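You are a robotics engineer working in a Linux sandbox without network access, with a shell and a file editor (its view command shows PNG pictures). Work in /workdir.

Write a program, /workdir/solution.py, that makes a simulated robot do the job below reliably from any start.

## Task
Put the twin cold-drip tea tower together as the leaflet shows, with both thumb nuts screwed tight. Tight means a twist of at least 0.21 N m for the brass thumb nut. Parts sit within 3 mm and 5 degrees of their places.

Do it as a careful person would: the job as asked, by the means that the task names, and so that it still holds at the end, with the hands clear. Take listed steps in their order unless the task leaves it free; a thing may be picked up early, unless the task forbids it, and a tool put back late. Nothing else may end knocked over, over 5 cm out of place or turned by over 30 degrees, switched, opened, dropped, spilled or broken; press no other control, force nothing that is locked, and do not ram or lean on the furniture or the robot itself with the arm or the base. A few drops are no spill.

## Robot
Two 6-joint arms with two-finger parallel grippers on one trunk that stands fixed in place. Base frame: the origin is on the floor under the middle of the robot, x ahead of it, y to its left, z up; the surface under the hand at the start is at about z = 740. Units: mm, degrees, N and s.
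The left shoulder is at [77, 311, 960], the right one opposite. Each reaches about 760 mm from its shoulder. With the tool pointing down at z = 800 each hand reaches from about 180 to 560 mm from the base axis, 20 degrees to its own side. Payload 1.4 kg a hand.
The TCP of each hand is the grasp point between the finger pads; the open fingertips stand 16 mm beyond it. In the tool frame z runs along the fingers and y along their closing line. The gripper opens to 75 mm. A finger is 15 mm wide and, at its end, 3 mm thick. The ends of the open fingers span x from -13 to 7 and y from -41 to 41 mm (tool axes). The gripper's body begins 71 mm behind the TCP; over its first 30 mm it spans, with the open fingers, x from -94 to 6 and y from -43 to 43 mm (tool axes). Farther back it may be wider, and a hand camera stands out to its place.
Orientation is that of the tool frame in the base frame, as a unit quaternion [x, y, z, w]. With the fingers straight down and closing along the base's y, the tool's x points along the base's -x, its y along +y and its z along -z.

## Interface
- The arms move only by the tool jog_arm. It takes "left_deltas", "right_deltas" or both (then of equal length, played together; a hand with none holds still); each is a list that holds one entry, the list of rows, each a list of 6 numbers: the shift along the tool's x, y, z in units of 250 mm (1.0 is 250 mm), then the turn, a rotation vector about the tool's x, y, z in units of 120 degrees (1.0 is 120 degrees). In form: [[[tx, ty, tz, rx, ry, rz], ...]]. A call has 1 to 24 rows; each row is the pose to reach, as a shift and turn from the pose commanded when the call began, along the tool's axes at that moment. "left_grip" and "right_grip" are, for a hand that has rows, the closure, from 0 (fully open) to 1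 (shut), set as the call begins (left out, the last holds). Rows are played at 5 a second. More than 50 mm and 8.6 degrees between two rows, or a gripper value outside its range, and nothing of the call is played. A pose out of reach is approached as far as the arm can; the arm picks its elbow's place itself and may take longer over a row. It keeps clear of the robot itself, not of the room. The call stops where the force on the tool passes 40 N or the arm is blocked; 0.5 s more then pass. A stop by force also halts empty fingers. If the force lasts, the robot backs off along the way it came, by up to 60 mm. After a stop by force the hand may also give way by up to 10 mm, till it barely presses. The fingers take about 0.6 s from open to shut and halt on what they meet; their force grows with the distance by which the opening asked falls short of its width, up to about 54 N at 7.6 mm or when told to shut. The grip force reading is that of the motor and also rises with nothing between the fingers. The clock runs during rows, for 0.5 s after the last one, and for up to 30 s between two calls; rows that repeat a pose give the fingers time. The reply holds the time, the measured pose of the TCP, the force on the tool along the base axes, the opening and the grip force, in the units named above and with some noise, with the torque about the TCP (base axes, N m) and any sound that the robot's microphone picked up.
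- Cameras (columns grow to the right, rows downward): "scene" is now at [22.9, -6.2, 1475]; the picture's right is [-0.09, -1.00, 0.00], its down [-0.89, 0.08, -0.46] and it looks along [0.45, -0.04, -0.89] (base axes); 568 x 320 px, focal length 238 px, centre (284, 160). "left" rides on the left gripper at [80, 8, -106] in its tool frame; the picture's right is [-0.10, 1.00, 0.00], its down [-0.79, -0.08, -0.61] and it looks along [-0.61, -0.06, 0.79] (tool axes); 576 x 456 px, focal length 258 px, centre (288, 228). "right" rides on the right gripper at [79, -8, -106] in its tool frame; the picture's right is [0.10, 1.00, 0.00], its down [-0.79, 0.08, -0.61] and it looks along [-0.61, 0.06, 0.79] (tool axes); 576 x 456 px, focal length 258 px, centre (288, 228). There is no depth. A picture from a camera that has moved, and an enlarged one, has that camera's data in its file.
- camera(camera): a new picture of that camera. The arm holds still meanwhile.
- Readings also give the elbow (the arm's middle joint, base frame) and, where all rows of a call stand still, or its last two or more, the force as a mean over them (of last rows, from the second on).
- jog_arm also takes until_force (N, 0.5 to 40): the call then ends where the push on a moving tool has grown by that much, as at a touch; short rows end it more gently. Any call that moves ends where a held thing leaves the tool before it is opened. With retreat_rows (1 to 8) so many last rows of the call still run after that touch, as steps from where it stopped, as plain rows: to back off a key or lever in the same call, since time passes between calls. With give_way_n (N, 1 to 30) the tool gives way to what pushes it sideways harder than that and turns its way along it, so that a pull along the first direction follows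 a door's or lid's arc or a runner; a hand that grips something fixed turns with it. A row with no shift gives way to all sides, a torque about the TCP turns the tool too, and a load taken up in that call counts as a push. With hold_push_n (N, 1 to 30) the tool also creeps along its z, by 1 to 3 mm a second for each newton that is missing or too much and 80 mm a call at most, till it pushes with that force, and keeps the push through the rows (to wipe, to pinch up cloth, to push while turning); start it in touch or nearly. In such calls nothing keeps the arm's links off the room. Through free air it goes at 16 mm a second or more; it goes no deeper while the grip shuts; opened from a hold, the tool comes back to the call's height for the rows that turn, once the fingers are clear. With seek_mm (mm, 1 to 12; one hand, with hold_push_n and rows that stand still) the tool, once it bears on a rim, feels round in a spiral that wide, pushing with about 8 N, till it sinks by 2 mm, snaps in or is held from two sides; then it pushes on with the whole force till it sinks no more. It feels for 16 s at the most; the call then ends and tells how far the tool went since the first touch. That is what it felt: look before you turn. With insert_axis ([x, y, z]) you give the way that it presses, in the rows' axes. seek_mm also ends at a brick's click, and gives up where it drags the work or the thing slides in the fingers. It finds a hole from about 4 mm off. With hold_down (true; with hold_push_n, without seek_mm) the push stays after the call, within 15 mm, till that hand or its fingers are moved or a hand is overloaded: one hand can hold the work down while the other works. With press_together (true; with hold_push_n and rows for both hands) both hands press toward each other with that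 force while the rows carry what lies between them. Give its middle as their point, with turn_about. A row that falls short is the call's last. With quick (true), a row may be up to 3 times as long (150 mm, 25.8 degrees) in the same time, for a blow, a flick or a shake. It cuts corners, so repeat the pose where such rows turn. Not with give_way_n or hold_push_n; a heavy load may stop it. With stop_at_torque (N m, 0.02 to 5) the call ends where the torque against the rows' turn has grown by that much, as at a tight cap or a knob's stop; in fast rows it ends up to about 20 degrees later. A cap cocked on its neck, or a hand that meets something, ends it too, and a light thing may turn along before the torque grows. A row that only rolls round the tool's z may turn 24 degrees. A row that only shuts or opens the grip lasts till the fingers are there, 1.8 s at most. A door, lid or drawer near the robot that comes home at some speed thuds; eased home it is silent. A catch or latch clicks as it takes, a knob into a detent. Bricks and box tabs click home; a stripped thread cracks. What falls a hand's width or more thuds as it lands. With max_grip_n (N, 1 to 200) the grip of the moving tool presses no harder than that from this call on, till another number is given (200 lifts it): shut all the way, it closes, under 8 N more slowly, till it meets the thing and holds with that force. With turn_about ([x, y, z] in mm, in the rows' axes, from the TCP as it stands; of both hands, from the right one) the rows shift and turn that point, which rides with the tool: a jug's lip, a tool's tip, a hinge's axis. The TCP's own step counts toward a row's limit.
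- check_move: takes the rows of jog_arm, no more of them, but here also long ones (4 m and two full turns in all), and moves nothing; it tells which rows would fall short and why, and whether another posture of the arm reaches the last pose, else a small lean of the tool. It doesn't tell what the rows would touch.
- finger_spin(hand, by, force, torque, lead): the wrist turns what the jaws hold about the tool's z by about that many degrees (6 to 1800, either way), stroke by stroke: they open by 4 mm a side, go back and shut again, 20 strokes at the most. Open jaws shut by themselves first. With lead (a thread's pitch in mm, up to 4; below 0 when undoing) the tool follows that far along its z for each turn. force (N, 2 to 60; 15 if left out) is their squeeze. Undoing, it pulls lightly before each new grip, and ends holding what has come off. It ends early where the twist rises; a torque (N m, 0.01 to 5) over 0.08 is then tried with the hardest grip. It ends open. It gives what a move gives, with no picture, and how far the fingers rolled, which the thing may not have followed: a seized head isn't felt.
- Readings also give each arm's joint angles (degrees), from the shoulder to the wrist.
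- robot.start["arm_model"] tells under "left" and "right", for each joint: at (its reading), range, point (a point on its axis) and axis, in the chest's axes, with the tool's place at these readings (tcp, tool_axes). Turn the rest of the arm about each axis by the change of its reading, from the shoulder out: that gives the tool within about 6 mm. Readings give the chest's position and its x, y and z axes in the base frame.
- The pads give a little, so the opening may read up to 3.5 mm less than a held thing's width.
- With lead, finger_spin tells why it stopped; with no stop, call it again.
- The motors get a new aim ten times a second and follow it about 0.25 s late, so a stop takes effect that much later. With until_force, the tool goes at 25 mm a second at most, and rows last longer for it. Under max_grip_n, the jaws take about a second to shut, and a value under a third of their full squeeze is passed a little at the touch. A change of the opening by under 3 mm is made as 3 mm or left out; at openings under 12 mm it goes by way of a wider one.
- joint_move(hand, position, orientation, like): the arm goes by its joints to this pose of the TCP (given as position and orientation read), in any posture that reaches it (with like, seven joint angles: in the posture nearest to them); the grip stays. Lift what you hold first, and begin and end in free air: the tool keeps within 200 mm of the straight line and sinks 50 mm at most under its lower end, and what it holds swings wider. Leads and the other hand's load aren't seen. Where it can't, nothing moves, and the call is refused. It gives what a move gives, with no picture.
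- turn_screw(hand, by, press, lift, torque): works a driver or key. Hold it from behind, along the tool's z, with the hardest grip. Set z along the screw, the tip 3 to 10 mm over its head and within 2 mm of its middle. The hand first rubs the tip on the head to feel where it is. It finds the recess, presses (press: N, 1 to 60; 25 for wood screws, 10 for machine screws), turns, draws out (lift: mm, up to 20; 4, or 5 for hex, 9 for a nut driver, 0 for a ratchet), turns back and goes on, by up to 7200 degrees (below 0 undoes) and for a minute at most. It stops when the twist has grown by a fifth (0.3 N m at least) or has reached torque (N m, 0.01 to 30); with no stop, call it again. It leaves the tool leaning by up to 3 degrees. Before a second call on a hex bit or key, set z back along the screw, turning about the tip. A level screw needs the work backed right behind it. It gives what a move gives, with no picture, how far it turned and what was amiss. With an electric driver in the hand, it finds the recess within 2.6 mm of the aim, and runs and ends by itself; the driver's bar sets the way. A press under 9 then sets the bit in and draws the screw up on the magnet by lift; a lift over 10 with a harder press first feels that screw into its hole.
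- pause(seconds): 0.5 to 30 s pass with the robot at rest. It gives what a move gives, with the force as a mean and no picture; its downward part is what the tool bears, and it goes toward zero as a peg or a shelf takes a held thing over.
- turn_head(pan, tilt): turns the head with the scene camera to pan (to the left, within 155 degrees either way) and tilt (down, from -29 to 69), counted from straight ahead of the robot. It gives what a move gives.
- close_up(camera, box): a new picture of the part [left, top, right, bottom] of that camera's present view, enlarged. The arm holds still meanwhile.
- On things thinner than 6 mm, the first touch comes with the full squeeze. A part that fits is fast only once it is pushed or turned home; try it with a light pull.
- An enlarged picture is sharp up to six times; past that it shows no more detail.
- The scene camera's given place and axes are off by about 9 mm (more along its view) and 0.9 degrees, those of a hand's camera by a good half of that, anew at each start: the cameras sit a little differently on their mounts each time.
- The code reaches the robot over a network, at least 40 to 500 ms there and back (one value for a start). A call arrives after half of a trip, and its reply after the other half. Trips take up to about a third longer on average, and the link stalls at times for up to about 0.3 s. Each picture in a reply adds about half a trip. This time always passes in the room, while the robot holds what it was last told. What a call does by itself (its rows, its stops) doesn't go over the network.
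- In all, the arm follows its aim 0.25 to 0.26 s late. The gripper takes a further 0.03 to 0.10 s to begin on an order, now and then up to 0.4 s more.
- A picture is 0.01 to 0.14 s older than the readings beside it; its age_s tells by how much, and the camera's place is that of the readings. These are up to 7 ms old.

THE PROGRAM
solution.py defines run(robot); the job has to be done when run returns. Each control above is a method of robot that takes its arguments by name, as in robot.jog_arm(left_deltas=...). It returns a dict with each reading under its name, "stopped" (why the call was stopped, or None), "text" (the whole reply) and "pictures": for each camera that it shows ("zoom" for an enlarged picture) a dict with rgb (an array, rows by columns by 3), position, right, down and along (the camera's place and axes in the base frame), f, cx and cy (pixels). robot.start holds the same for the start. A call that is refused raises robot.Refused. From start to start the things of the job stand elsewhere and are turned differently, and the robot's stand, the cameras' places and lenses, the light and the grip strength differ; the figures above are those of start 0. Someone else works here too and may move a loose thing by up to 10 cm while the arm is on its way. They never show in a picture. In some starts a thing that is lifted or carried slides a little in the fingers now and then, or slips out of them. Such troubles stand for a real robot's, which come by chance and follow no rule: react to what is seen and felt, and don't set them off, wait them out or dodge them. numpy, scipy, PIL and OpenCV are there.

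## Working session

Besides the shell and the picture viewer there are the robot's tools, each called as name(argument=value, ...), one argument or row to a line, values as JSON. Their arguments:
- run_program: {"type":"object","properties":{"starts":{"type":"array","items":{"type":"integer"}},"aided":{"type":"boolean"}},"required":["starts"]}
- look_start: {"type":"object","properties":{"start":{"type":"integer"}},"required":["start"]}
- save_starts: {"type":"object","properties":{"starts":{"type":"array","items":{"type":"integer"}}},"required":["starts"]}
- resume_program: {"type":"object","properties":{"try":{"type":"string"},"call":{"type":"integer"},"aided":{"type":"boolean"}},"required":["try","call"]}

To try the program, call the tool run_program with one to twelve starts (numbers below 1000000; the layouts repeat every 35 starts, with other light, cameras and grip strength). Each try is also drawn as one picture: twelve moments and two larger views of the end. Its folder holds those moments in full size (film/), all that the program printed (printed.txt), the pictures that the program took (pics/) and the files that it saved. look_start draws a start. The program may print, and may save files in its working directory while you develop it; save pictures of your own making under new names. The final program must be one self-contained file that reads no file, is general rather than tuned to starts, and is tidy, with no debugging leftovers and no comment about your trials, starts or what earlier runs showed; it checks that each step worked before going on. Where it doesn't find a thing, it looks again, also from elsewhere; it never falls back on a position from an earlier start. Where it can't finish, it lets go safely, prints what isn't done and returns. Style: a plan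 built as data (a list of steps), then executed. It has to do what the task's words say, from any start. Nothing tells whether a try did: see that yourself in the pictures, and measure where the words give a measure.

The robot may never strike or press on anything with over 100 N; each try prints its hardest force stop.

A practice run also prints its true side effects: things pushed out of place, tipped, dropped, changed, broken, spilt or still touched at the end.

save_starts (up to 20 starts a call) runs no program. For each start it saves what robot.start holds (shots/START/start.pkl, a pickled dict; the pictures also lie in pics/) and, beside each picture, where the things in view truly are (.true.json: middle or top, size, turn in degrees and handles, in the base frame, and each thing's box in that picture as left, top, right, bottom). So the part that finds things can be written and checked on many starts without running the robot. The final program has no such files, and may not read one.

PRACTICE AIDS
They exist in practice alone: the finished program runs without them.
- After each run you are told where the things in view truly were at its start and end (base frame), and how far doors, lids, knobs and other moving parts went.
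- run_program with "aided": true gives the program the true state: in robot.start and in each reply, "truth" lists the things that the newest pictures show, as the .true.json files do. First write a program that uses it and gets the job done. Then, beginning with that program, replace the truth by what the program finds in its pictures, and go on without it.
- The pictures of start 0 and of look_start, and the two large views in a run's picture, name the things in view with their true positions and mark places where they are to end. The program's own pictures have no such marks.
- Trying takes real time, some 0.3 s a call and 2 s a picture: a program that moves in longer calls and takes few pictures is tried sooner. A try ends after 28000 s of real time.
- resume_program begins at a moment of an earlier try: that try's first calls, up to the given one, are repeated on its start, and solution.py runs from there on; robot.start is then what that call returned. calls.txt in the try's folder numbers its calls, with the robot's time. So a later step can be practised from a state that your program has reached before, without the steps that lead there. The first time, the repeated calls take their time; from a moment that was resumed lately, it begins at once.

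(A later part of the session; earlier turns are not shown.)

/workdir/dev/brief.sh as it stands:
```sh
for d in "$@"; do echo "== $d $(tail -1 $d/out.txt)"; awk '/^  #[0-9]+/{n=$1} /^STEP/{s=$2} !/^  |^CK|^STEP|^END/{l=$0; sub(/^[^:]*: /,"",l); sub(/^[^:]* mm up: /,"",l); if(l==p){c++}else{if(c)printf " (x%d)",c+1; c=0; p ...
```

run_program(
  starts=[420,423,425,430,433,439,443,444,447,449,452,453],
)

```text
start 420: the program ran to its end; ended at 1603 s after 893 calls; force stops 0; side effects: none; picture: runs/042_start420/film.png
truly, at the start (base frame, mm): slate tower base middle [440.0, -2.0, 872.0], turned -40.0 degrees; walnut shelf middle [234.0, 265.0, 758.0], turned -85.0 degrees; walnut shelf middle [324.0, 273.0, 758.0], turned -85.0 degrees; bamboo spacer middle [451.0, 358.0, 798.0], turned -82.0 degrees; bamboo spacer middle [467.0, 239.0, 798.0], turned -82.0 degrees; glass flask middle [250.0, -71.0, 779.0], turned -9.0 degrees; amber leaf chamber middle [662.0, -458.0, 776.0], turned -46.0 degrees; steel filter middle [360.0, -232.0, 774.0], turned 120.0 degrees; blue water tank middle [647.0, -367.0, 786.0], turned 55.0 degrees; walnut lid middle [248.0, -352.0, 749.0], turned 17.0 degrees; drip needle middle [526.0, 247.0, 790.0], turned -82.0 degrees; bamboo spacer middle [459.0, 299.0, 798.0], turned -82.0 degrees; bamboo spacer middle [474.0, 180.0, 798.0], turned -82.0 degrees; glass flask middle [372.0, -522.0, 779.0], turned 97.0 degrees; amber leaf chamber middle [489.0, -510.0, 776.0], turned 68.0 degrees; steel filter middle [264.0, -204.0, 774.0], turned 105.0 degrees
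truly, at the end (base frame, mm): slate tower base middle [440.0, -2.0, 872.0], turned -40.0 degrees; walnut shelf middle [440.0, -2.0, 980.0], turned -39.0 degrees; walnut shelf middle [439.0, -2.0, 868.0], turned -40.0 degrees; bamboo spacer middle [354.0, 70.0, 924.0], turned -144.0 degrees; bamboo spacer middle [354.0, 70.0, 812.0], turned -129.0 degrees; glass flask middle [405.0, 26.0, 796.0], turned -33.0 degrees; amber leaf chamber middle [404.0, 27.0, 890.0], turned -1.0 degrees; steel filter middle [403.0, 27.0, 913.0], turned 111.0 degrees; blue water tank middle [647.0, -367.0, 786.0], turned 55.0 degrees; walnut lid middle [248.0, -352.0, 749.0], turned 17.0 degrees; drip needle middle [526.0, 247.0, 790.0], turned -82.0 degrees; bamboo spacer middle [526.0, -74.0, 924.0], turned -114.0 degrees; bamboo spacer middle [526.0, -74.0, 812.0], turned -130.0 degrees; glass flask middle [473.0, -31.0, 796.0], turned -168.0 degrees; amber leaf chamber middle [473.0, -30.0, 890.0], turned 164.0 degrees; steel filter middle [473.0, -30.0, 913.0], turned 157.0 degrees

start 423: the program ran to its end; ended at 2468 s after 1206 calls; force stops 0; side effects: none; picture: runs/042_start423/film.png
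truly, at the start (base frame, mm): slate tower base middle [247.0, -32.0, 872.0], turned -78.0 degrees; walnut shelf middle [223.0, 289.0, 758.0], turned -79.0 degrees; walnut shelf middle [311.0, 306.0, 758.0], turned -79.0 degrees; bamboo spacer middle [424.0, 252.0, 798.0], turned -84.0 degrees; bamboo spacer middle [436.0, 133.0, 798.0], turned -84.0 degrees; glass flask middle [295.0, -236.0, 779.0], turned 100.0 degrees; amber leaf chamber middle [398.0, -605.0, 763.0], turned 0.0 degrees; steel filter middle [191.0, -216.0, 774.0], turned -122.0 degrees; blue water tank middle [481.0, -61.0, 786.0], turned -66.0 degrees; walnut lid middle [181.0, -424.0, 749.0], turned 169.0 degrees; drip needle middle [495.0, 139.0, 790.0], turned -84.0 degrees; bamboo spacer middle [430.0, 193.0, 798.0], turned -84.0 degrees; bamboo spacer middle [442.0, 73.0, 798.0], turned -84.0 degrees; glass flask middle [594.0, -482.0, 779.0], turned -105.0 degrees; amber leaf chamber middle [499.0, -400.0, 776.0], turned -95.0 degrees; steel filter middle [282.0, -472.0, 774.0], turned -101.0 degrees
truly, at the end (base frame, mm): slate tower base middle [247.0, -32.0, 872.0], turned -78.0 degrees; walnut shelf middle [246.0, -32.0, 980.0], turned -78.0 degrees; walnut shelf middle [247.0, -31.0, 868.0], turned -78.0 degrees; bamboo spacer middle [270.0, -141.0, 812.0], turned -167.0 degrees; bamboo spacer middle [269.0, -141.0, 924.0], turned -152.0 degrees; glass flask middle [257.0, -77.0, 796.0], turned 112.0 degrees; amber leaf chamber middle [238.0, 14.0, 890.0], turned -118.0 degrees; steel filter middle [237.0, 12.0, 913.0], turned 83.0 degrees; blue water tank middle [255.0, -75.0, 1012.0], turned -83.0 degrees; walnut lid middle [236.0, 10.0, 1060.0], turned 150.0 degrees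; drip needle middle [236.0, 9.0, 1040.0], turned -152.0 degrees; bamboo spacer middle [224.0, 77.0, 924.0], turned -138.0 degrees; bamboo spacer middle [224.0, 78.0, 812.0], turned -33.0 degrees; glass flask middle [238.0, 11.0, 796.0], turned 26.0 degrees; amber leaf chamber middle [256.0, -76.0, 890.0], turned -83.0 degrees; steel filter middle [256.0, -77.0, 913.0], turned 45.0 degrees

start 425: the program ran to its end; ended at 2571 s after 1098 calls; force stops 0; side effects: none; picture: runs/042_start425/film.png
truly, at the start (base frame, mm): slate tower base middle [390.0, 27.0, 872.0], turned -88.0 degrees; walnut shelf middle [290.0, 317.0, 758.0], turned -78.0 degrees; walnut shelf middle [378.0, 335.0, 758.0], turned -78.0 degrees; bamboo spacer middle [496.0, 324.0, 798.0], turned -88.0 degrees; bamboo spacer middle [500.0, 204.0, 798.0], turned -88.0 degrees; glass flask middle [266.0, -221.0, 779.0], turned 156.0 degrees; amber leaf chamber middle [363.0, -407.0, 763.0], turned 75.0 degrees; steel filter middle [353.0, -177.0, 774.0], turned 174.0 degrees; blue water tank middle [589.0, -166.0, 768.0], turned 94.0 degrees; walnut lid middle [334.0, -458.0, 749.0], turned -92.0 degrees; drip needle middle [560.0, 206.0, 790.0], turned -88.0 degrees; bamboo spacer middle [498.0, 264.0, 798.0], turned -88.0 degrees; bamboo spacer middle [502.0, 144.0, 798.0], turned -88.0 degrees; glass flask middle [546.0, -5.0, 779.0], turned -157.0 degrees; amber leaf chamber middle [362.0, -246.0, 776.0], turned 4.0 degrees; steel filter middle [281.0, -44.0, 774.0], turned -102.0 degrees
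truly, at the end (base frame, mm): slate tower base middle [390.0, 27.0, 872.0], turned -88.0 degrees; walnut shelf middle [391.0, 27.0, 868.0], turned -88.0 degrees; walnut shelf middle [390.0, 27.0, 980.0], turned -88.0 degrees; bamboo spacer middle [394.0, -85.0, 924.0], turned -147.0 degrees; bamboo spacer middle [386.0, 139.0, 812.0], turned -102.0 degrees; glass flask middle [393.0, -19.0, 796.0], turned 174.0 degrees; amber leaf chamber middle [388.0, 71.0, 890.0], turned -58.0 degrees; steel filter middle [389.0, 71.0, 913.0], turned 162.0 degrees; blue water tank middle [387.0, 72.0, 1012.0], turned 120.0 degrees; walnut lid middle [393.0, -18.0, 1060.0], turned 18.0 degrees; drip needle middle [392.0, -18.0, 1040.0], turned -87.0 degrees; bamboo spacer middle [394.0, -84.0, 812.0], turned -132.0 degrees; bamboo spacer middle [386.0, 139.0, 924.0], turned -72.0 degrees; glass flask middle [387.0, 72.0, 796.0], turned -94.0 degrees; amber leaf chamber middle [394.0, -18.0, 890.0], turned 22.0 degrees; steel filter middle [393.0, -17.0, 913.0], turned -69.0 degrees

start 430: the program ran to its end; ended at 1866 s after 935 calls; force stops 0; side effects: none; picture: runs/042_start430/film.png
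truly, at the start (base frame, mm): slate tower base middle [351.0, -92.0, 872.0], turned -103.0 degrees; walnut shelf middle [277.0, 255.0, 758.0], turned -90.0 degrees; walnut shelf middle [367.0, 256.0, 758.0], turned -90.0 degrees; bamboo spacer middle [459.0, 290.0, 798.0], turned -84.0 degrees; bamboo spacer middle [471.0, 171.0, 798.0], turned -84.0 degrees; glass flask middle [532.0, -39.0, 779.0], turned 96.0 degrees; amber leaf chamber middle [608.0, -430.0, 776.0], turned 96.0 degrees; steel filter middle [333.0, -313.0, 774.0], turned 95.0 degrees; blue water tank middle [670.0, -339.0, 786.0], turned -98.0 degrees; walnut lid middle [266.0, -433.0, 749.0], turned -140.0 degrees; drip needle middle [531.0, 177.0, 790.0], turned -84.0 degrees; bamboo spacer middle [465.0, 231.0, 798.0], turned -84.0 degrees; bamboo spacer middle [477.0, 111.0, 798.0], turned -84.0 degrees; glass flask middle [390.0, -575.0, 779.0], turned 171.0 degrees; amber leaf chamber middle [544.0, -583.0, 763.0], turned 3.0 degrees; steel filter middle [482.0, -144.0, 774.0], turned 171.0 degrees
truly, at the end (base frame, mm): slate tower base middle [351.0, -92.0, 872.0], turned -103.0 degrees; walnut shelf middle [351.0, -92.0, 868.0], turned -103.0 degrees; walnut shelf middle [351.0, -91.0, 980.0], turned -103.0 degrees; bamboo spacer middle [326.0, -201.0, 924.0], turned -178.0 degrees; bamboo spacer middle [326.0, -201.0, 812.0], turned -148.0 degrees; glass flask middle [361.0, -49.0, 796.0], turned 113.0 degrees; amber leaf chamber middle [361.0, -49.0, 890.0], turned -172.0 degrees; steel filter middle [340.0, -135.0, 913.0], turned 127.0 degrees; blue water tank middle [341.0, -135.0, 1012.0], turned -67.0 degrees; walnut lid middle [342.0, -135.0, 1060.0], turned -135.0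 degrees; drip needle middle [360.0, -47.0, 1040.0], turned -147.0 degrees; bamboo spacer middle [375.0, 18.0, 812.0], turned -133.0 degrees; bamboo spacer middle [375.0, 18.0, 924.0], turned -118.0 degrees; glass flask middle [343.0, -135.0, 796.0], turned -71.0 degrees; amber leaf chamber middle [340.0, -136.0, 890.0], turned 166.0 degrees; steel filter middle [360.0, -48.0, 913.0], turned 173.0 degrees

start 433: the program ran to its end; ended at 2089 s after 997 calls; force stops 0; side effects: none; picture: runs/042_start433/film.png
truly, at the start (base frame, mm): slate tower base middle [321.0, -54.0, 872.0], turned -39.0 degrees; walnut shelf middle [189.0, 239.0, 758.0], turned -84.0 degrees; walnut shelf middle [278.0, 249.0, 758.0], turned -84.0 degrees; bamboo spacer middle [386.0, 317.0, 798.0], turned -96.0 degrees; bamboo spacer middle [373.0, 198.0, 798.0], turned -96.0 degrees; glass flask middle [308.0, -251.0, 779.0], turned 141.0 degrees; amber leaf chamber middle [330.0, -511.0, 776.0], turned -90.0 degrees; steel filter middle [183.0, -269.0, 774.0], turned 70.0 degrees; blue water tank middle [323.0, -382.0, 774.0], turned 93.0 degrees; walnut lid middle [245.0, -516.0, 749.0], turned -27.0 degrees; bamboo spacer middle [380.0, 257.0, 798.0], turned -96.0 degrees; bamboo spacer middle [367.0, 138.0, 798.0], turned -96.0 degrees; glass flask middle [242.0, -383.0, 779.0], turned -137.0 degrees; amber leaf chamber middle [410.0, -645.0, 776.0], turned 172.0 degrees; steel filter middle [286.0, -620.0, 774.0], turned -162.0 degrees; blue water tank middle [499.0, -415.0, 786.0], turned -90.0 degrees
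truly, at the end (base frame, mm): slate tower base middle [321.0, -54.0, 872.0], turned -39.0 degrees; walnut shelf middle [322.0, -53.0, 980.0], turned -39.0 degrees; walnut shelf middle [320.0, -53.0, 868.0], turned -39.0 degrees; bamboo spacer middle [234.0, 17.0, 812.0], turned -144.0 degrees; bamboo spacer middle [408.0, -124.0, 924.0], turned -145.0 degrees; glass flask middle [357.0, -81.0, 796.0], turned -167.0 degrees; amber leaf chamber middle [356.0, -80.0, 890.0], turned 21.0 degrees; steel filter middle [287.0, -24.0, 913.0], turned 15.0 degrees; blue water tank middle [286.0, -26.0, 1012.0], turned -29.0 degrees; walnut lid middle [355.0, -81.0, 1060.0], turned 114.0 degrees; drip needle middle [284.0, -25.0, 1040.0], turned -175.0 degrees; bamboo spacer middle [234.0, 17.0, 924.0], turned -174.0 degrees; bamboo spacer middle [409.0, -124.0, 812.0], turned -144.0 degrees; glass flask middle [287.0, -25.0, 796.0], turned -101.0 degrees; amber leaf chamber middle [286.0, -25.0, 890.0], turned -17.0 degrees; blue water tank middle [356.0, -82.0, 1012.0], turned 4.0 degrees

start 439: the program ran to its end; ended at 2329 s after 1127 calls; force stops 0; side effects: none; picture: runs/042_start439/film.png
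truly, at the start (base frame, mm): slate tower base middle [440.0, -42.0, 872.0], turned -25.0 degrees; walnut shelf middle [207.0, 211.0, 758.0], turned -90.0 degrees; walnut shelf middle [297.0, 211.0, 758.0], turned -90.0 degrees; bamboo spacer middle [488.0, 355.0, 798.0], turned -115.0 degrees; bamboo spacer middle [437.0, 246.0, 798.0], turned -115.0 degrees; glass flask middle [298.0, -289.0, 779.0], turned 45.0 degrees; amber leaf chamber middle [468.0, -208.0, 776.0], turned -163.0 degrees; steel filter middle [397.0, -351.0, 774.0], turned 170.0 degrees; blue water tank middle [575.0, -346.0, 786.0], turned 92.0 degrees; walnut lid middle [238.0, -491.0, 749.0], turned -72.0 degrees; bamboo spacer middle [463.0, 300.0, 798.0], turned -115.0 degrees; bamboo spacer middle [412.0, 191.0, 798.0], turned -115.0 degrees; glass flask middle [378.0, -625.0, 779.0], turned -134.0 degrees; amber leaf chamber middle [383.0, -259.0, 776.0], turned -100.0 degrees; steel filter middle [221.0, -387.0, 774.0], turned -121.0 degrees; blue water tank middle [330.0, -402.0, 786.0], turned 5.0 degrees
truly, at the end (base frame, mm): slate tower base middle [439.0, -43.0, 872.0], turned -25.0 degrees; walnut shelf middle [439.0, -43.0, 980.0], turned 155.0 degrees; walnut shelf middle [439.0, -42.0, 868.0], turned 154.0 degrees; bamboo spacer middle [540.0, -91.0, 924.0], turned -146.0 degrees; bamboo spacer middle [338.0, 6.0, 812.0], turned -176.0 degrees; glass flask middle [398.0, -23.0, 796.0], turned 55.0 degrees; amber leaf chamber middle [479.0, -62.0, 890.0], turned -130.0 degrees; steel filter middle [479.0, -61.0, 913.0], turned 175.0 degrees; blue water tank middle [480.0, -61.0, 1012.0], turned 156.0 degrees; walnut lid middle [399.0, -25.0, 1060.0], turned 69.0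 degrees; drip needle middle [478.0, -62.0, 1040.0], turned -112.0 degrees; bamboo spacer middle [338.0, 6.0, 924.0], turned -161.0 degrees; bamboo spacer middle [540.0, -91.0, 812.0], turned -101.0 degrees; glass flask middle [480.0, -61.0, 796.0], turned -10.0 degrees; amber leaf chamber middle [398.0, -22.0, 890.0], turned -36.0 degrees; blue water tank middle [399.0, -23.0, 1012.0], turned 99.0 degrees

start 443: the program ran to its end; ended at 2019 s after 986 calls; force stops 0; side effects: none; picture: runs/042_start443/film.png
truly, at the start (base frame, mm): slate tower base middle [445.0, 65.0, 872.0], turned -162.0 degrees; walnut shelf middle [221.0, 86.0, 746.0], turned 93.0 degrees; walnut shelf middle [344.0, 367.0, 758.0], turned -78.0 degrees; bamboo spacer middle [492.0, 401.0, 798.0], turned -88.0 degrees; bamboo spacer middle [496.0, 281.0, 798.0], turned -88.0 degrees; glass flask middle [343.0, -219.0, 779.0], turned -12.0 degrees; amber leaf chamber middle [565.0, -151.0, 776.0], turned -138.0 degrees; steel filter middle [370.0, -136.0, 774.0], turned -30.0 degrees; blue water tank middle [567.0, -551.0, 786.0], turned 166.0 degrees; walnut lid middle [248.0, -372.0, 749.0], turned -103.0 degrees; bamboo spacer middle [494.0, 341.0, 798.0], turned -88.0 degrees; bamboo spacer middle [498.0, 221.0, 798.0], turned -88.0 degrees; glass flask middle [246.0, -256.0, 779.0], turned -172.0 degrees; amber leaf chamber middle [372.0, -370.0, 776.0], turned -39.0 degrees; steel filter middle [386.0, -486.0, 774.0], turned 141.0 degrees; blue water tank middle [673.0, -279.0, 786.0], turned 94.0 degrees
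truly, at the end (base frame, mm): slate tower base middle [445.0, 65.0, 872.0], turned -162.0 degrees; walnut shelf middle [444.0, 65.0, 980.0], turned -162.0 degrees; walnut shelf middle [444.0, 65.0, 868.0], turned -161.0 degrees; bamboo spacer middle [551.0, 100.0, 924.0], turned -117.0 degrees; bamboo spacer middle [338.0, 30.0, 812.0], turned -162.0 degrees; glass flask middle [487.0, 80.0, 796.0], turned 35.0 degrees; amber leaf chamber middle [487.0, 79.0, 890.0], turned -89.0 degrees; steel filter middle [486.0, 80.0, 913.0], turned -11.0 degrees; blue water tank middle [402.0, 52.0, 1012.0], turned -72.0 degrees; walnut lid middle [402.0, 51.0, 1060.0], turned 32.0 degrees; drip needle middle [488.0, 79.0, 1040.0], turned -87.0 degrees; bamboo spacer middle [339.0, 30.0, 924.0], turned -146.0 degrees; bamboo spacer middle [551.0, 100.0, 812.0], turned -117.0 degrees; glass flask middle [402.0, 50.0, 796.0], turned 147.0 degrees; blue water tank middle [486.0, 79.0, 1012.0], turned 157.0 degrees; walnut lid middle [487.0, 79.0, 1060.0], turned -44.0 degrees

start 444: the program ran to its end; ended at 2395 s after 1112 calls; force stops 0; side effects: none; picture: runs/042_start444/film.png
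truly, at the start (base frame, mm): slate tower base middle [427.0, -39.0, 872.0], turned -80.0 degrees; walnut shelf middle [239.0, 268.0, 758.0], turned -77.0 degrees; walnut shelf middle [326.0, 289.0, 758.0], turned -77.0 degrees; bamboo spacer middle [435.0, 379.0, 798.0], turned -80.0 degrees; bamboo spacer middle [455.0, 261.0, 798.0], turned -80.0 degrees; glass flask middle [248.0, 52.0, 779.0], turned -46.0 degrees; amber leaf chamber middle [221.0, -187.0, 776.0], turned -119.0 degrees; steel filter middle [320.0, -436.0, 774.0], turned 144.0 degrees; blue water tank middle [572.0, -243.0, 771.0], turned -50.0 degrees; drip needle middle [514.0, 271.0, 790.0], turned -80.0 degrees; bamboo spacer middle [445.0, 320.0, 798.0], turned -80.0 degrees; bamboo spacer middle [465.0, 201.0, 798.0], turned -80.0 degrees; glass flask middle [217.0, -415.0, 779.0], turned 17.0 degrees; amber leaf chamber middle [542.0, -558.0, 776.0], turned 106.0 degrees; steel filter middle [264.0, -301.0, 774.0], turned 167.0 degrees; blue water tank middle [574.0, -344.0, 786.0], turned 173.0 degrees
truly, at the end (base frame, mm): slate tower base middle [427.0, -39.0, 872.0], turned -80.0 degrees; walnut shelf middle [427.0, -39.0, 980.0], turned -80.0 degrees; walnut shelf middle [427.0, -39.0, 868.0], turned -80.0 degrees; bamboo spacer middle [408.0, 71.0, 924.0], turned -155.0 degrees; bamboo spacer middle [407.0, 71.0, 812.0], turned -124.0 degrees; glass flask middle [434.0, -83.0, 796.0], turned -6.0 degrees; amber leaf chamber middle [434.0, -83.0, 890.0], turned -34.0 degrees; steel filter middle [435.0, -83.0, 913.0], turned -118.0 degrees; blue water tank middle [418.0, 6.0, 1012.0], turned -15.0 degrees; walnut lid middle [434.0, -84.0, 1060.0], turned -20.0 degrees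; drip needle middle [420.0, 6.0, 1040.0], turned -155.0 degrees; bamboo spacer middle [446.0, -150.0, 924.0], turned -169.0 degrees; bamboo spacer middle [446.0, -150.0, 812.0], turned -140.0 degrees; glass flask middle [418.0, 6.0, 796.0], turned -33.0 degrees; amber leaf chamber middle [419.0, 7.0, 890.0], turned -138.0 degrees; steel filter middle [419.0, 7.0, 913.0], turned -94.0 degrees

start 447: the program ran to its end; ended at 2154 s after 966 calls; force stops 0; side effects: none; picture: runs/042_start447/film.png
truly, at the start (base frame, mm): slate tower base middle [342.0, 147.0, 872.0], turned 10.0 degrees; walnut shelf middle [241.0, 487.0, 756.0], turned 83.0 degrees; walnut shelf middle [329.0, 420.0, 758.0], turned 90.0 degrees; bamboo spacer middle [433.0, 481.0, 798.0], turned -92.0 degrees; bamboo spacer middle [429.0, 361.0, 798.0], turned -92.0 degrees; glass flask middle [343.0, -127.0, 779.0], turned -130.0 degrees; amber leaf chamber middle [540.0, -278.0, 776.0], turned -179.0 degrees; steel filter middle [223.0, 34.0, 774.0], turned -98.0 degrees; blue water tank middle [395.0, -4.0, 786.0], turned -11.0 degrees; walnut lid middle [258.0, -310.0, 749.0], turned 58.0 degrees; drip needle middle [489.0, 358.0, 790.0], turned -92.0 degrees; bamboo spacer middle [431.0, 421.0, 798.0], turned -92.0 degrees; bamboo spacer middle [426.0, 301.0, 798.0], turned -92.0 degrees; glass flask middle [374.0, -247.0, 779.0], turned 102.0 degrees; steel filter middle [230.0, -127.0, 774.0], turned 52.0 degrees; blue water tank middle [301.0, -448.0, 786.0], turned 41.0 degrees
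truly, at the end (base frame, mm): slate tower base middle [342.0, 148.0, 872.0], turned 10.0 degrees; walnut shelf middle [342.0, 148.0, 980.0], turned 10.0 degrees; walnut shelf middle [341.0, 148.0, 868.0], turned 10.0 degrees; bamboo spacer middle [232.0, 128.0, 924.0], turned -155.0 degrees; glass flask middle [385.0, 155.0, 796.0], turned -90.0 degrees; amber leaf chamber middle [386.0, 156.0, 890.0], turned -95.0 degrees; blue water tank middle [385.0, 155.0, 1012.0], turned -16.0 degrees; walnut lid middle [387.0, 155.0, 1060.0], turned 128.0 degrees; drip needle middle [387.0, 156.0, 1040.0], turned -79.0 degrees; bamboo spacer middle [232.0, 128.0, 812.0], turned 176.0 degrees; bamboo spacer middle [453.0, 167.0, 812.0], turned -124.0 degrees; glass flask middle [298.0, 142.0, 796.0], turned 82.0 degrees; amber leaf chamber middle [298.0, 139.0, 890.0], turned -82.0 degrees; blue water tank middle [297.0, 140.0, 1012.0], turned -174.0 degrees; walnut lid middle [298.0, 139.0, 1060.0], turned 159.0 degrees; drip needle middle [298.0, 138.0, 1040.0], turned -95.0 degrees

start 449: the program ran to its end; ended at 2099 s after 1044 calls; force stops 0; side effects: none; picture: runs/042_start449/film.png
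truly, at the start (base frame, mm): slate tower base middle [341.0, -84.0, 872.0], turned -1.0 degrees; walnut shelf middle [218.0, 147.0, 758.0], turned -91.0 degrees; walnut shelf middle [308.0, 146.0, 758.0], turned -91.0 degrees; bamboo spacer middle [420.0, 231.0, 798.0], turned -92.0 degrees; bamboo spacer middle [416.0, 111.0, 798.0], turned -92.0 degrees; glass flask middle [343.0, -331.0, 779.0], turned -30.0 degrees; amber leaf chamber middle [481.0, -203.0, 776.0], turned -152.0 degrees; steel filter middle [263.0, -215.0, 774.0], turned -162.0 degrees; blue water tank middle [387.0, -217.0, 786.0], turned 146.0 degrees; walnut lid middle [576.0, -603.0, 749.0], turned 19.0 degrees; drip needle middle [475.0, 109.0, 790.0], turned -92.0 degrees; bamboo spacer middle [418.0, 171.0, 798.0], turned -92.0 degrees; bamboo spacer middle [413.0, 52.0, 798.0], turned -92.0 degrees; glass flask middle [343.0, -646.0, 779.0], turned -180.0 degrees; amber leaf chamber middle [676.0, -446.0, 776.0], turned 68.0 degrees; steel filter middle [332.0, -521.0, 774.0], turned -55.0 degrees
truly, at the end (base frame, mm): slate tower base middle [341.0, -84.0, 872.0], turned -1.0 degrees; walnut shelf middle [340.0, -84.0, 980.0], turned 179.0 degrees; walnut shelf middle [340.0, -84.0, 868.0], turned 179.0 degrees; bamboo spacer middle [230.0, -82.0, 924.0], turned -166.0 degrees; bamboo spacer middle [453.0, -87.0, 812.0], turned -136.0 degrees; glass flask middle [385.0, -85.0, 796.0], turned -47.0 degrees; blue water tank middle [295.0, -83.0, 1012.0], turned 130.0 degrees; walnut lid middle [385.0, -86.0, 1060.0], turned 92.0 degrees; drip needle middle [386.0, -86.0, 1040.0], turned -151.0 degrees; bamboo spacer middle [453.0, -87.0, 924.0], turned -121.0 degrees; bamboo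 spacer middle [229.0, -81.0, 812.0], turned -151.0 degrees; glass flask middle [297.0, -85.0, 796.0], turned -92.0 degrees; blue water tank middle [384.0, -86.0, 1012.0], turned 5.0 degrees; walnut lid middle [296.0, -83.0, 1060.0], turned -72.0 degrees; drip needle middle [296.0, -83.0, 1040.0], turned -91.0 degrees; brass thumb nut middle [229.0, -82.0, 994.0], turned -116.0 degrees

start 452: the program ran to its end; ended at 962 s after 497 calls; force stops 0; side effects: drip shelf0 is still touched; picture: runs/042_start452/film.png
truly, at the start (base frame, mm): slate tower base middle [465.0, -83.0, 872.0], turned -88.0 degrees; walnut shelf middle [291.0, 259.0, 758.0], turned -94.0 degrees; walnut shelf middle [381.0, 252.0, 758.0], turned -94.0 degrees; bamboo spacer middle [525.0, 327.0, 798.0], turned -108.0 degrees; bamboo spacer middle [488.0, 213.0, 798.0], turned -108.0 degrees; glass flask middle [330.0, -289.0, 779.0], turned 89.0 degrees; amber leaf chamber middle [614.0, -237.0, 776.0], turned -36.0 degrees; steel filter middle [609.0, -97.0, 774.0], turned -103.0 degrees; blue water tank middle [317.0, -181.0, 786.0], turned 111.0 degrees; walnut lid middle [309.0, -414.0, 749.0], turned -171.0 degrees; bamboo spacer middle [507.0, 270.0, 798.0], turned -108.0 degrees; bamboo spacer middle [470.0, 156.0, 798.0], turned -108.0 degrees; glass flask middle [367.0, -608.0, 779.0], turned -96.0 degrees; amber leaf chamber middle [426.0, -473.0, 776.0], turned 141.0 degrees; steel filter middle [324.0, -81.0, 774.0], turned -126.0 degrees; blue water tank middle [615.0, -447.0, 786.0], turned -33.0 degrees
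truly, at the end (base frame, mm): slate tower base middle [459.0, -94.0, 872.0], turned -85.0 degrees; walnut shelf middle [636.0, 300.0, 836.0], turned -38.0 degrees; walnut shelf middle [380.0, 252.0, 758.0], turned -94.0 degrees; bamboo spacer middle [525.0, 327.0, 798.0], turned -108.0 degrees; bamboo spacer middle [449.0, 18.0, 812.0], turned -145.0 degrees; glass flask middle [463.0, -140.0, 796.0], turned 140.0 degrees; amber leaf chamber middle [614.0, -237.0, 776.0], turned -36.0 degrees; steel filter middle [322.0, 33.0, 774.0], turned -28.0 degrees; blue water tank middle [317.0, -181.0, 786.0], turned 111.0 degrees; walnut lid middle [309.0, -414.0, 749.0], turned -171.0 degrees; bamboo spacer middle [506.0, 270.0, 798.0], turned -109.0 degrees; bamboo spacer middle [468.0, -206.0, 812.0], turned -100.0 degrees; glass flask middle [455.0, -51.0, 796.0], turned 26.0 degrees; amber leaf chamber middle [426.0, -473.0, 776.0], turned 141.0 degrees; steel filter middle [324.0, -81.0, 774.0], turned -126.0 degrees; blue water tank middle [615.0, -447.0, 786.0], turned -33.0 degrees

start 453: the program ran to its end; ended at 2000 s after 1061 calls; force stops 0; side effects: none; picture: runs/042_start453/film.png
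truly, at the start (base frame, mm): slate tower base middle [361.0, -14.0, 872.0], turned -173.0 degrees; walnut shelf middle [259.0, 241.0, 758.0], turned -85.0 degrees; walnut shelf middle [348.0, 325.0, 758.0], turned 95.0 degrees; bamboo spacer middle [441.0, 328.0, 798.0], turned -74.0 degrees; bamboo spacer middle [475.0, 213.0, 798.0], turned -74.0 degrees; glass flask middle [376.0, -335.0, 779.0], turned -79.0 degrees; amber leaf chamber middle [569.0, -181.0, 776.0], turned -64.0 degrees; steel filter middle [404.0, -167.0, 774.0], turned 80.0 degrees; blue water tank middle [275.0, -149.0, 786.0], turned -35.0 degrees; walnut lid middle [320.0, -584.0, 749.0], turned 30.0 degrees; drip needle middle [532.0, 230.0, 790.0], turned -74.0 degrees; bamboo spacer middle [458.0, 271.0, 798.0], turned -74.0 degrees; bamboo spacer middle [492.0, 156.0, 798.0], turned -74.0 degrees; glass flask middle [471.0, -193.0, 779.0], turned 88.0 degrees; amber leaf chamber middle [320.0, -237.0, 776.0], turned 148.0 degrees; steel filter middle [237.0, -370.0, 774.0], turned -68.0 degrees
truly, at the end (base frame, mm): slate tower base middle [361.0, -13.0, 872.0], turned -173.0 degrees; walnut shelf middle [361.0, -13.0, 980.0], turned -173.0 degrees; walnut shelf middle [361.0, -13.0, 868.0], turned 7.0 degrees; bamboo spacer middle [250.0, -27.0, 924.0], turned -158.0 degrees; bamboo spacer middle [250.0, -27.0, 812.0], turned -144.0 degrees; glass flask middle [317.0, -18.0, 796.0], turned -20.0 degrees; amber leaf chamber middle [405.0, -8.0, 890.0], turned -26.0 degrees; blue water tank middle [315.0, -18.0, 1012.0], turned -53.0 degrees; walnut lid middle [317.0, -18.0, 1060.0], turned -172.0 degrees; drip needle middle [406.0, -8.0, 1040.0], turned -143.0 degrees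; bamboo spacer middle [473.0, 1.0, 924.0], turned -115.0 degrees; glass flask middle [407.0, -8.0, 796.0], turned -129.0 degrees; blue water tank middle [405.0, -8.0, 1012.0], turned 127.0 degrees; walnut lid middle [405.0, -8.0, 1060.0], turned -91.0 degrees; drip needle middle [317.0, -18.0, 1040.0], turned -143.0 degrees; brass thumb nut middle [472.0, 0.0, 994.0], turned -88.0 degrees
```

```bash
cd /workdir; bash dev/brief.sh runs/042_* | cut -c1-150
```

```text
== runs/042_start420 END [#893 t1603 real1998 cpu185 283MB]
  s14 #591 stopped in row 6 (left hand): the held thing left the tool; the commanded pose is now the measured one (x2)
  s15 #671 the nut has moved
  s15 #685 the fingers missed the nut
  s15 #703 the nut is not where it was
  s15 #719 no hand can take the nut to its place (x2)
  s15 #752 the nut is not where it was
  s15 #770 no hand can take the nut to its place
  s15 #786 the nut is not where it was
  s15 #803 no hand can take the nut to its place (x2)
  s15 #832 the nut is not where it was (x2)
  s15 #862 no hand can take the nut to its place
  s15 #873 the nut is not where it was
  s15 #890 no hand can take the nut to its place
  s15 #890 GAVE UP
== runs/042_start423 END [#1206 t2468 real3534 cpu246 274MB]
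  s10 #469 the filter is not seated
  s21 #975 the lid is not where it was
  s23 #1103 the needle is not seated (x3)
  s23 #1203 FINISHED
== runs/042_start425 END [#1098 t2570 real4295 cpu216 250MB]
  s20 #886 the lid is not seated (x2)
  s23 #1096 FINISHED
== runs/042_start430 END [#935 t1866 real2856 cpu176 246MB]
  s21 #806 the lid is not where it was
  s23 #932 FINISHED
== runs/042_start433 END [#997 t2088 real3014 cpu235 611MB]
  s19 #769 the tank has moved
  s23 #995 FINISHED
== runs/042_start439 END [#1127 t2328 real3565 cpu243 597MB]
  s19 #875 the tank is not where it was
  s23 #1085 the needle is not seated
  s23 #1124 FINISHED
== runs/042_start443 END [#986 t2019 real3176 cpu188 620MB]
  s23 #984 FINISHED
== runs/042_start444 END [#1112 t2395 real3476 cpu206 276MB]
  s19 #867 the tank is not seated
  s20 #921 the lid is not seated (x2)
  s23 #1110 FINISHED
== runs/042_start447 END [#966 t2153 real3160 cpu172 259MB]
  s23 #964 FINISHED
== runs/042_start449 END [#1044 t2099 real3165 cpu225 614MB]
  s17 #771 the nut is not tight
  s21 #938 the lid is not seated
  s23 #1041 FINISHED
== runs/042_start452 END [#497 t962 real1363 cpu68 250MB]
  s5 #195 the flask has moved
  s6 #444 something is in the left hand's way
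  s6 #444 the left arm fell short (x15)
  s6 #444 GAVE UP
  s6 #444 Traceback (most recent call last):
  s6 #444 the left arm fell short
  s6 #444 
== runs/042_start453 END [#1061 t1999 real3233 cpu187 246MB]
  s4 #160 the flask is not where it was
  s13 #584 the shelf is not seated
  s21 #955 the lid is not seated
  s23 #1058 FINISHED
```

```bash
cd /workdir; ls; ls runs | tail -15; wc -l src/*; cat src/90_plan.py
```

```text
build.py
dev
k0.py
old
pics
runs
shots
solution.py
src
start0
t.py
tr.py
039_start396
040_start361
041_start354
042_start420
042_start423
042_start425
042_start430
042_start433
042_start439
042_start443
042_start444
042_start447
042_start449
042_start452
042_start453
   108 src/10_geometry.py
   224 src/20_shapes.py
   269 src/30_fitting.py
   117 src/40_arm.py
   409 src/50_rig.py
   260 src/60_survey.py
   239 src/65_calibration.py
   295 src/70_grasps.py
   479 src/80_skills.py
   137 src/90_plan.py
  2537 total


# ---------------------------------------------------------------------------- the plan

class Step(NamedTuple):
    action: Callable
    kind: str = "table"
    x: float = 0.0        # where the part sits along the base
    z: float = 0.0        # the height of its lower end over the table when the step is done
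    entry: float = 0.0    # the height at which its lower end first meets the tower
    host: str = "base"    # the kind of part that takes it

    def __str__(self):
        return f"{self.action.__name__.replace('_', ' ')}: {self.kind}" + f" at {self.x:.0f} mm along, {self.z:.0f} mm up" * bool(self.z)


def foreseen(rig, step, emptied):
    """A copy of the rig with the tower as it will be at a step. If emptied, the kinds of parts used up by then are gone."""
    earlier, future = [s for s in PLAN[:PLAN.index(step)] if s.action is fit_part], copy.copy(rig)
    gone = {s.kind for s in earlier if emptied} - {step.kind}
    future.things = [t for t in rig.things if t.kind not in gone] + [Thing(SHAPES[s.kind], place_of(rig, s)) for s in earlier]
    return future


def last_step(kind):
    return next(step for step in PLAN[::-1] if step.action is fit_part and step.kind == kind)


def movable(rig):
    return [thing for thing in rig.loose() if thing.kind in MANNERS and not in_caddy(caddy_of(rig), thing)]


def move_aside(rig, part, keep_clear=()):
    """Moves a part to a place from which it can go to its seat when its turn comes. False if there is none."""
    step = last_step(part.kind)
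    goal, crowded = Site(foreseen(rig, step, True), part, place_of(rig, step), rise_of(step), False), foreseen(rig, step, False)
    crowded.things += keep_clear
    site = Site(rig, part, frames_of(part)[0], MANNERS[part.kind].lift)
    options = [option for option in halts(crowded, part, site, goal) if option.ease > 0]
    if options:
        grasp = max(options, key=lambda option: option.merit).grasp
        take(rig, part, grasp)
        lift_off(rig, grasp.hand)
        put_down(rig, grasp.hand, grasp.target)
    return bool(options)


def bring_forward(rig, _):
    """Moves those parts to handier places that the tower would shut off as it grows."""
    for part in [thing for thing in movable(rig) if np.linalg.norm(thing.centre() - rig.base.centre()) < 320]:
        if Site(foreseen(rig, last_step(part.kind), True), part, frames_of(part)[0], MANNERS[part.kind].lift).scope() < 40:
            move_aside(rig, part)


def make_room(rig, parts, step):
    """Moves a loose part away that keeps the hands from bringing one of the parts to the step's seat. False if none does."""
    ends = np.array([thing.centre() for thing in parts] + [place_of(rig, step)[:3, 3]])
    for blocker in sorted(set(movable(rig)) - set(parts), key=lambda thing: np.linalg.norm(ends - thing.centre(), axis=1).min()):
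        cleared = copy.copy(rig)
        cleared.things = [thing for thing in rig.things if thing is not blocker]
        option = plan_transfer(cleared, parts, seat_of(rig, step), rise_of(step))
        if option and option.ease > 0:
            grasp = option.grasp
            NOTE("blocker", blocker.kind, blocker.centre(), option.ease)
            needed = [Thing(SWEEP, T) for T in (grasp.source @ grasp.pick, grasp.target @ grasp.place)]
            if move_aside(rig, blocker, needed + [Thing(option.part.shape, grasp.target), Thing(blocker.shape, blocker.T)]):
                return True
    return False


def pair(action, kind, x, *rest):
    return [Step(action, kind, side * x, *rest) for side in SIDES]


PLAN = [
    Step(survey),
    Step(bring_forward),
    *pair(fit_part, "spacer", ROD_X, SLAB, ROD_TOP),
    *pair(fit_part, "flask", SEAT_X, 17, SLAB),
    Step(fit_part, "shelf", 0, 122, ROD_TOP),
    *pair(fit_part, "chamber", SEAT_X, 114, 134, "shelf"),
    *pair(fit_part, "filter", SEAT_X, 139, 186, "chamber"),
    *pair(fit_part, "spacer", ROD_X, 134, ROD_TOP),
    Step(fit_part, "shelf", 0, 234, ROD_TOP),
    *pair(fit_part, "nut", ROD_X, 253.5, ROD_TOP),
    *pair(screw_tight, "nut", ROD_X, 246, 246, "shelf"),
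    *pair(fit_part, "tank", SEAT_X, 226, 246, "shelf"),
    *pair(fit_part, "lid", SEAT_X, 311, 318, "tank"),
    *pair(fit_part, "needle", SEAT_X, 253, 330, "lid"),
]
ATTEMPTS = 16


def free_hands(rig, step):
    """Leaves what a hand still holds in a safe place."""
    for hand in rig.hands:
        part = hand.held
        if part:
            hand.held = None
            rig.set_opening(hand, 0)
            if hand.width < EMPTY:
                part.T = moved(part.T, (TABLE + 20 - part.centre()[2]) * UP)
                forget(rig, part)
                continue
            hand.held, hand.bias = part, np.zeros(6)
            if entered(part, seat_of(rig, step), step) or not withdraw(rig, hand, seat_of(rig, step), step):
                let_go(rig, hand)
            else:
                set_aside(rig, hand)


def carry_out(rig, step):
    """Does a step. After a mishap it frees the hands, takes stock and tries again in a somewhat different way."""
    for attempt in range(ATTEMPTS):
        rig.variety = min(1.5 * attempt, 5)
        try:
            if attempt and step.action is not survey:
                free_hands(rig, step)
                take_stock(rig, [(step.kind, place_of(rig, step))] * (step.action is fit_part))
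            step.action(rig, step)
            return True
        except Trouble as trouble:
            print(f"{step}: {trouble}")
    return False


def run(robot):
    rig = Rig(robot)
    undone = list(itertools.dropwhile(functools.partial(carry_out, rig), PLAN))
    try:
        if undone:
            free_hands(rig, undone[0])
        for hand in rig.hands:
            rig.travel(hand, PARKED)
    except Trouble as trouble:
        print(f"The hands could not be cleared: {trouble}")
    print("Not done: " + "; ".join(map(str, undone)) if undone else "The tower is built and both nuts are tight.")
```

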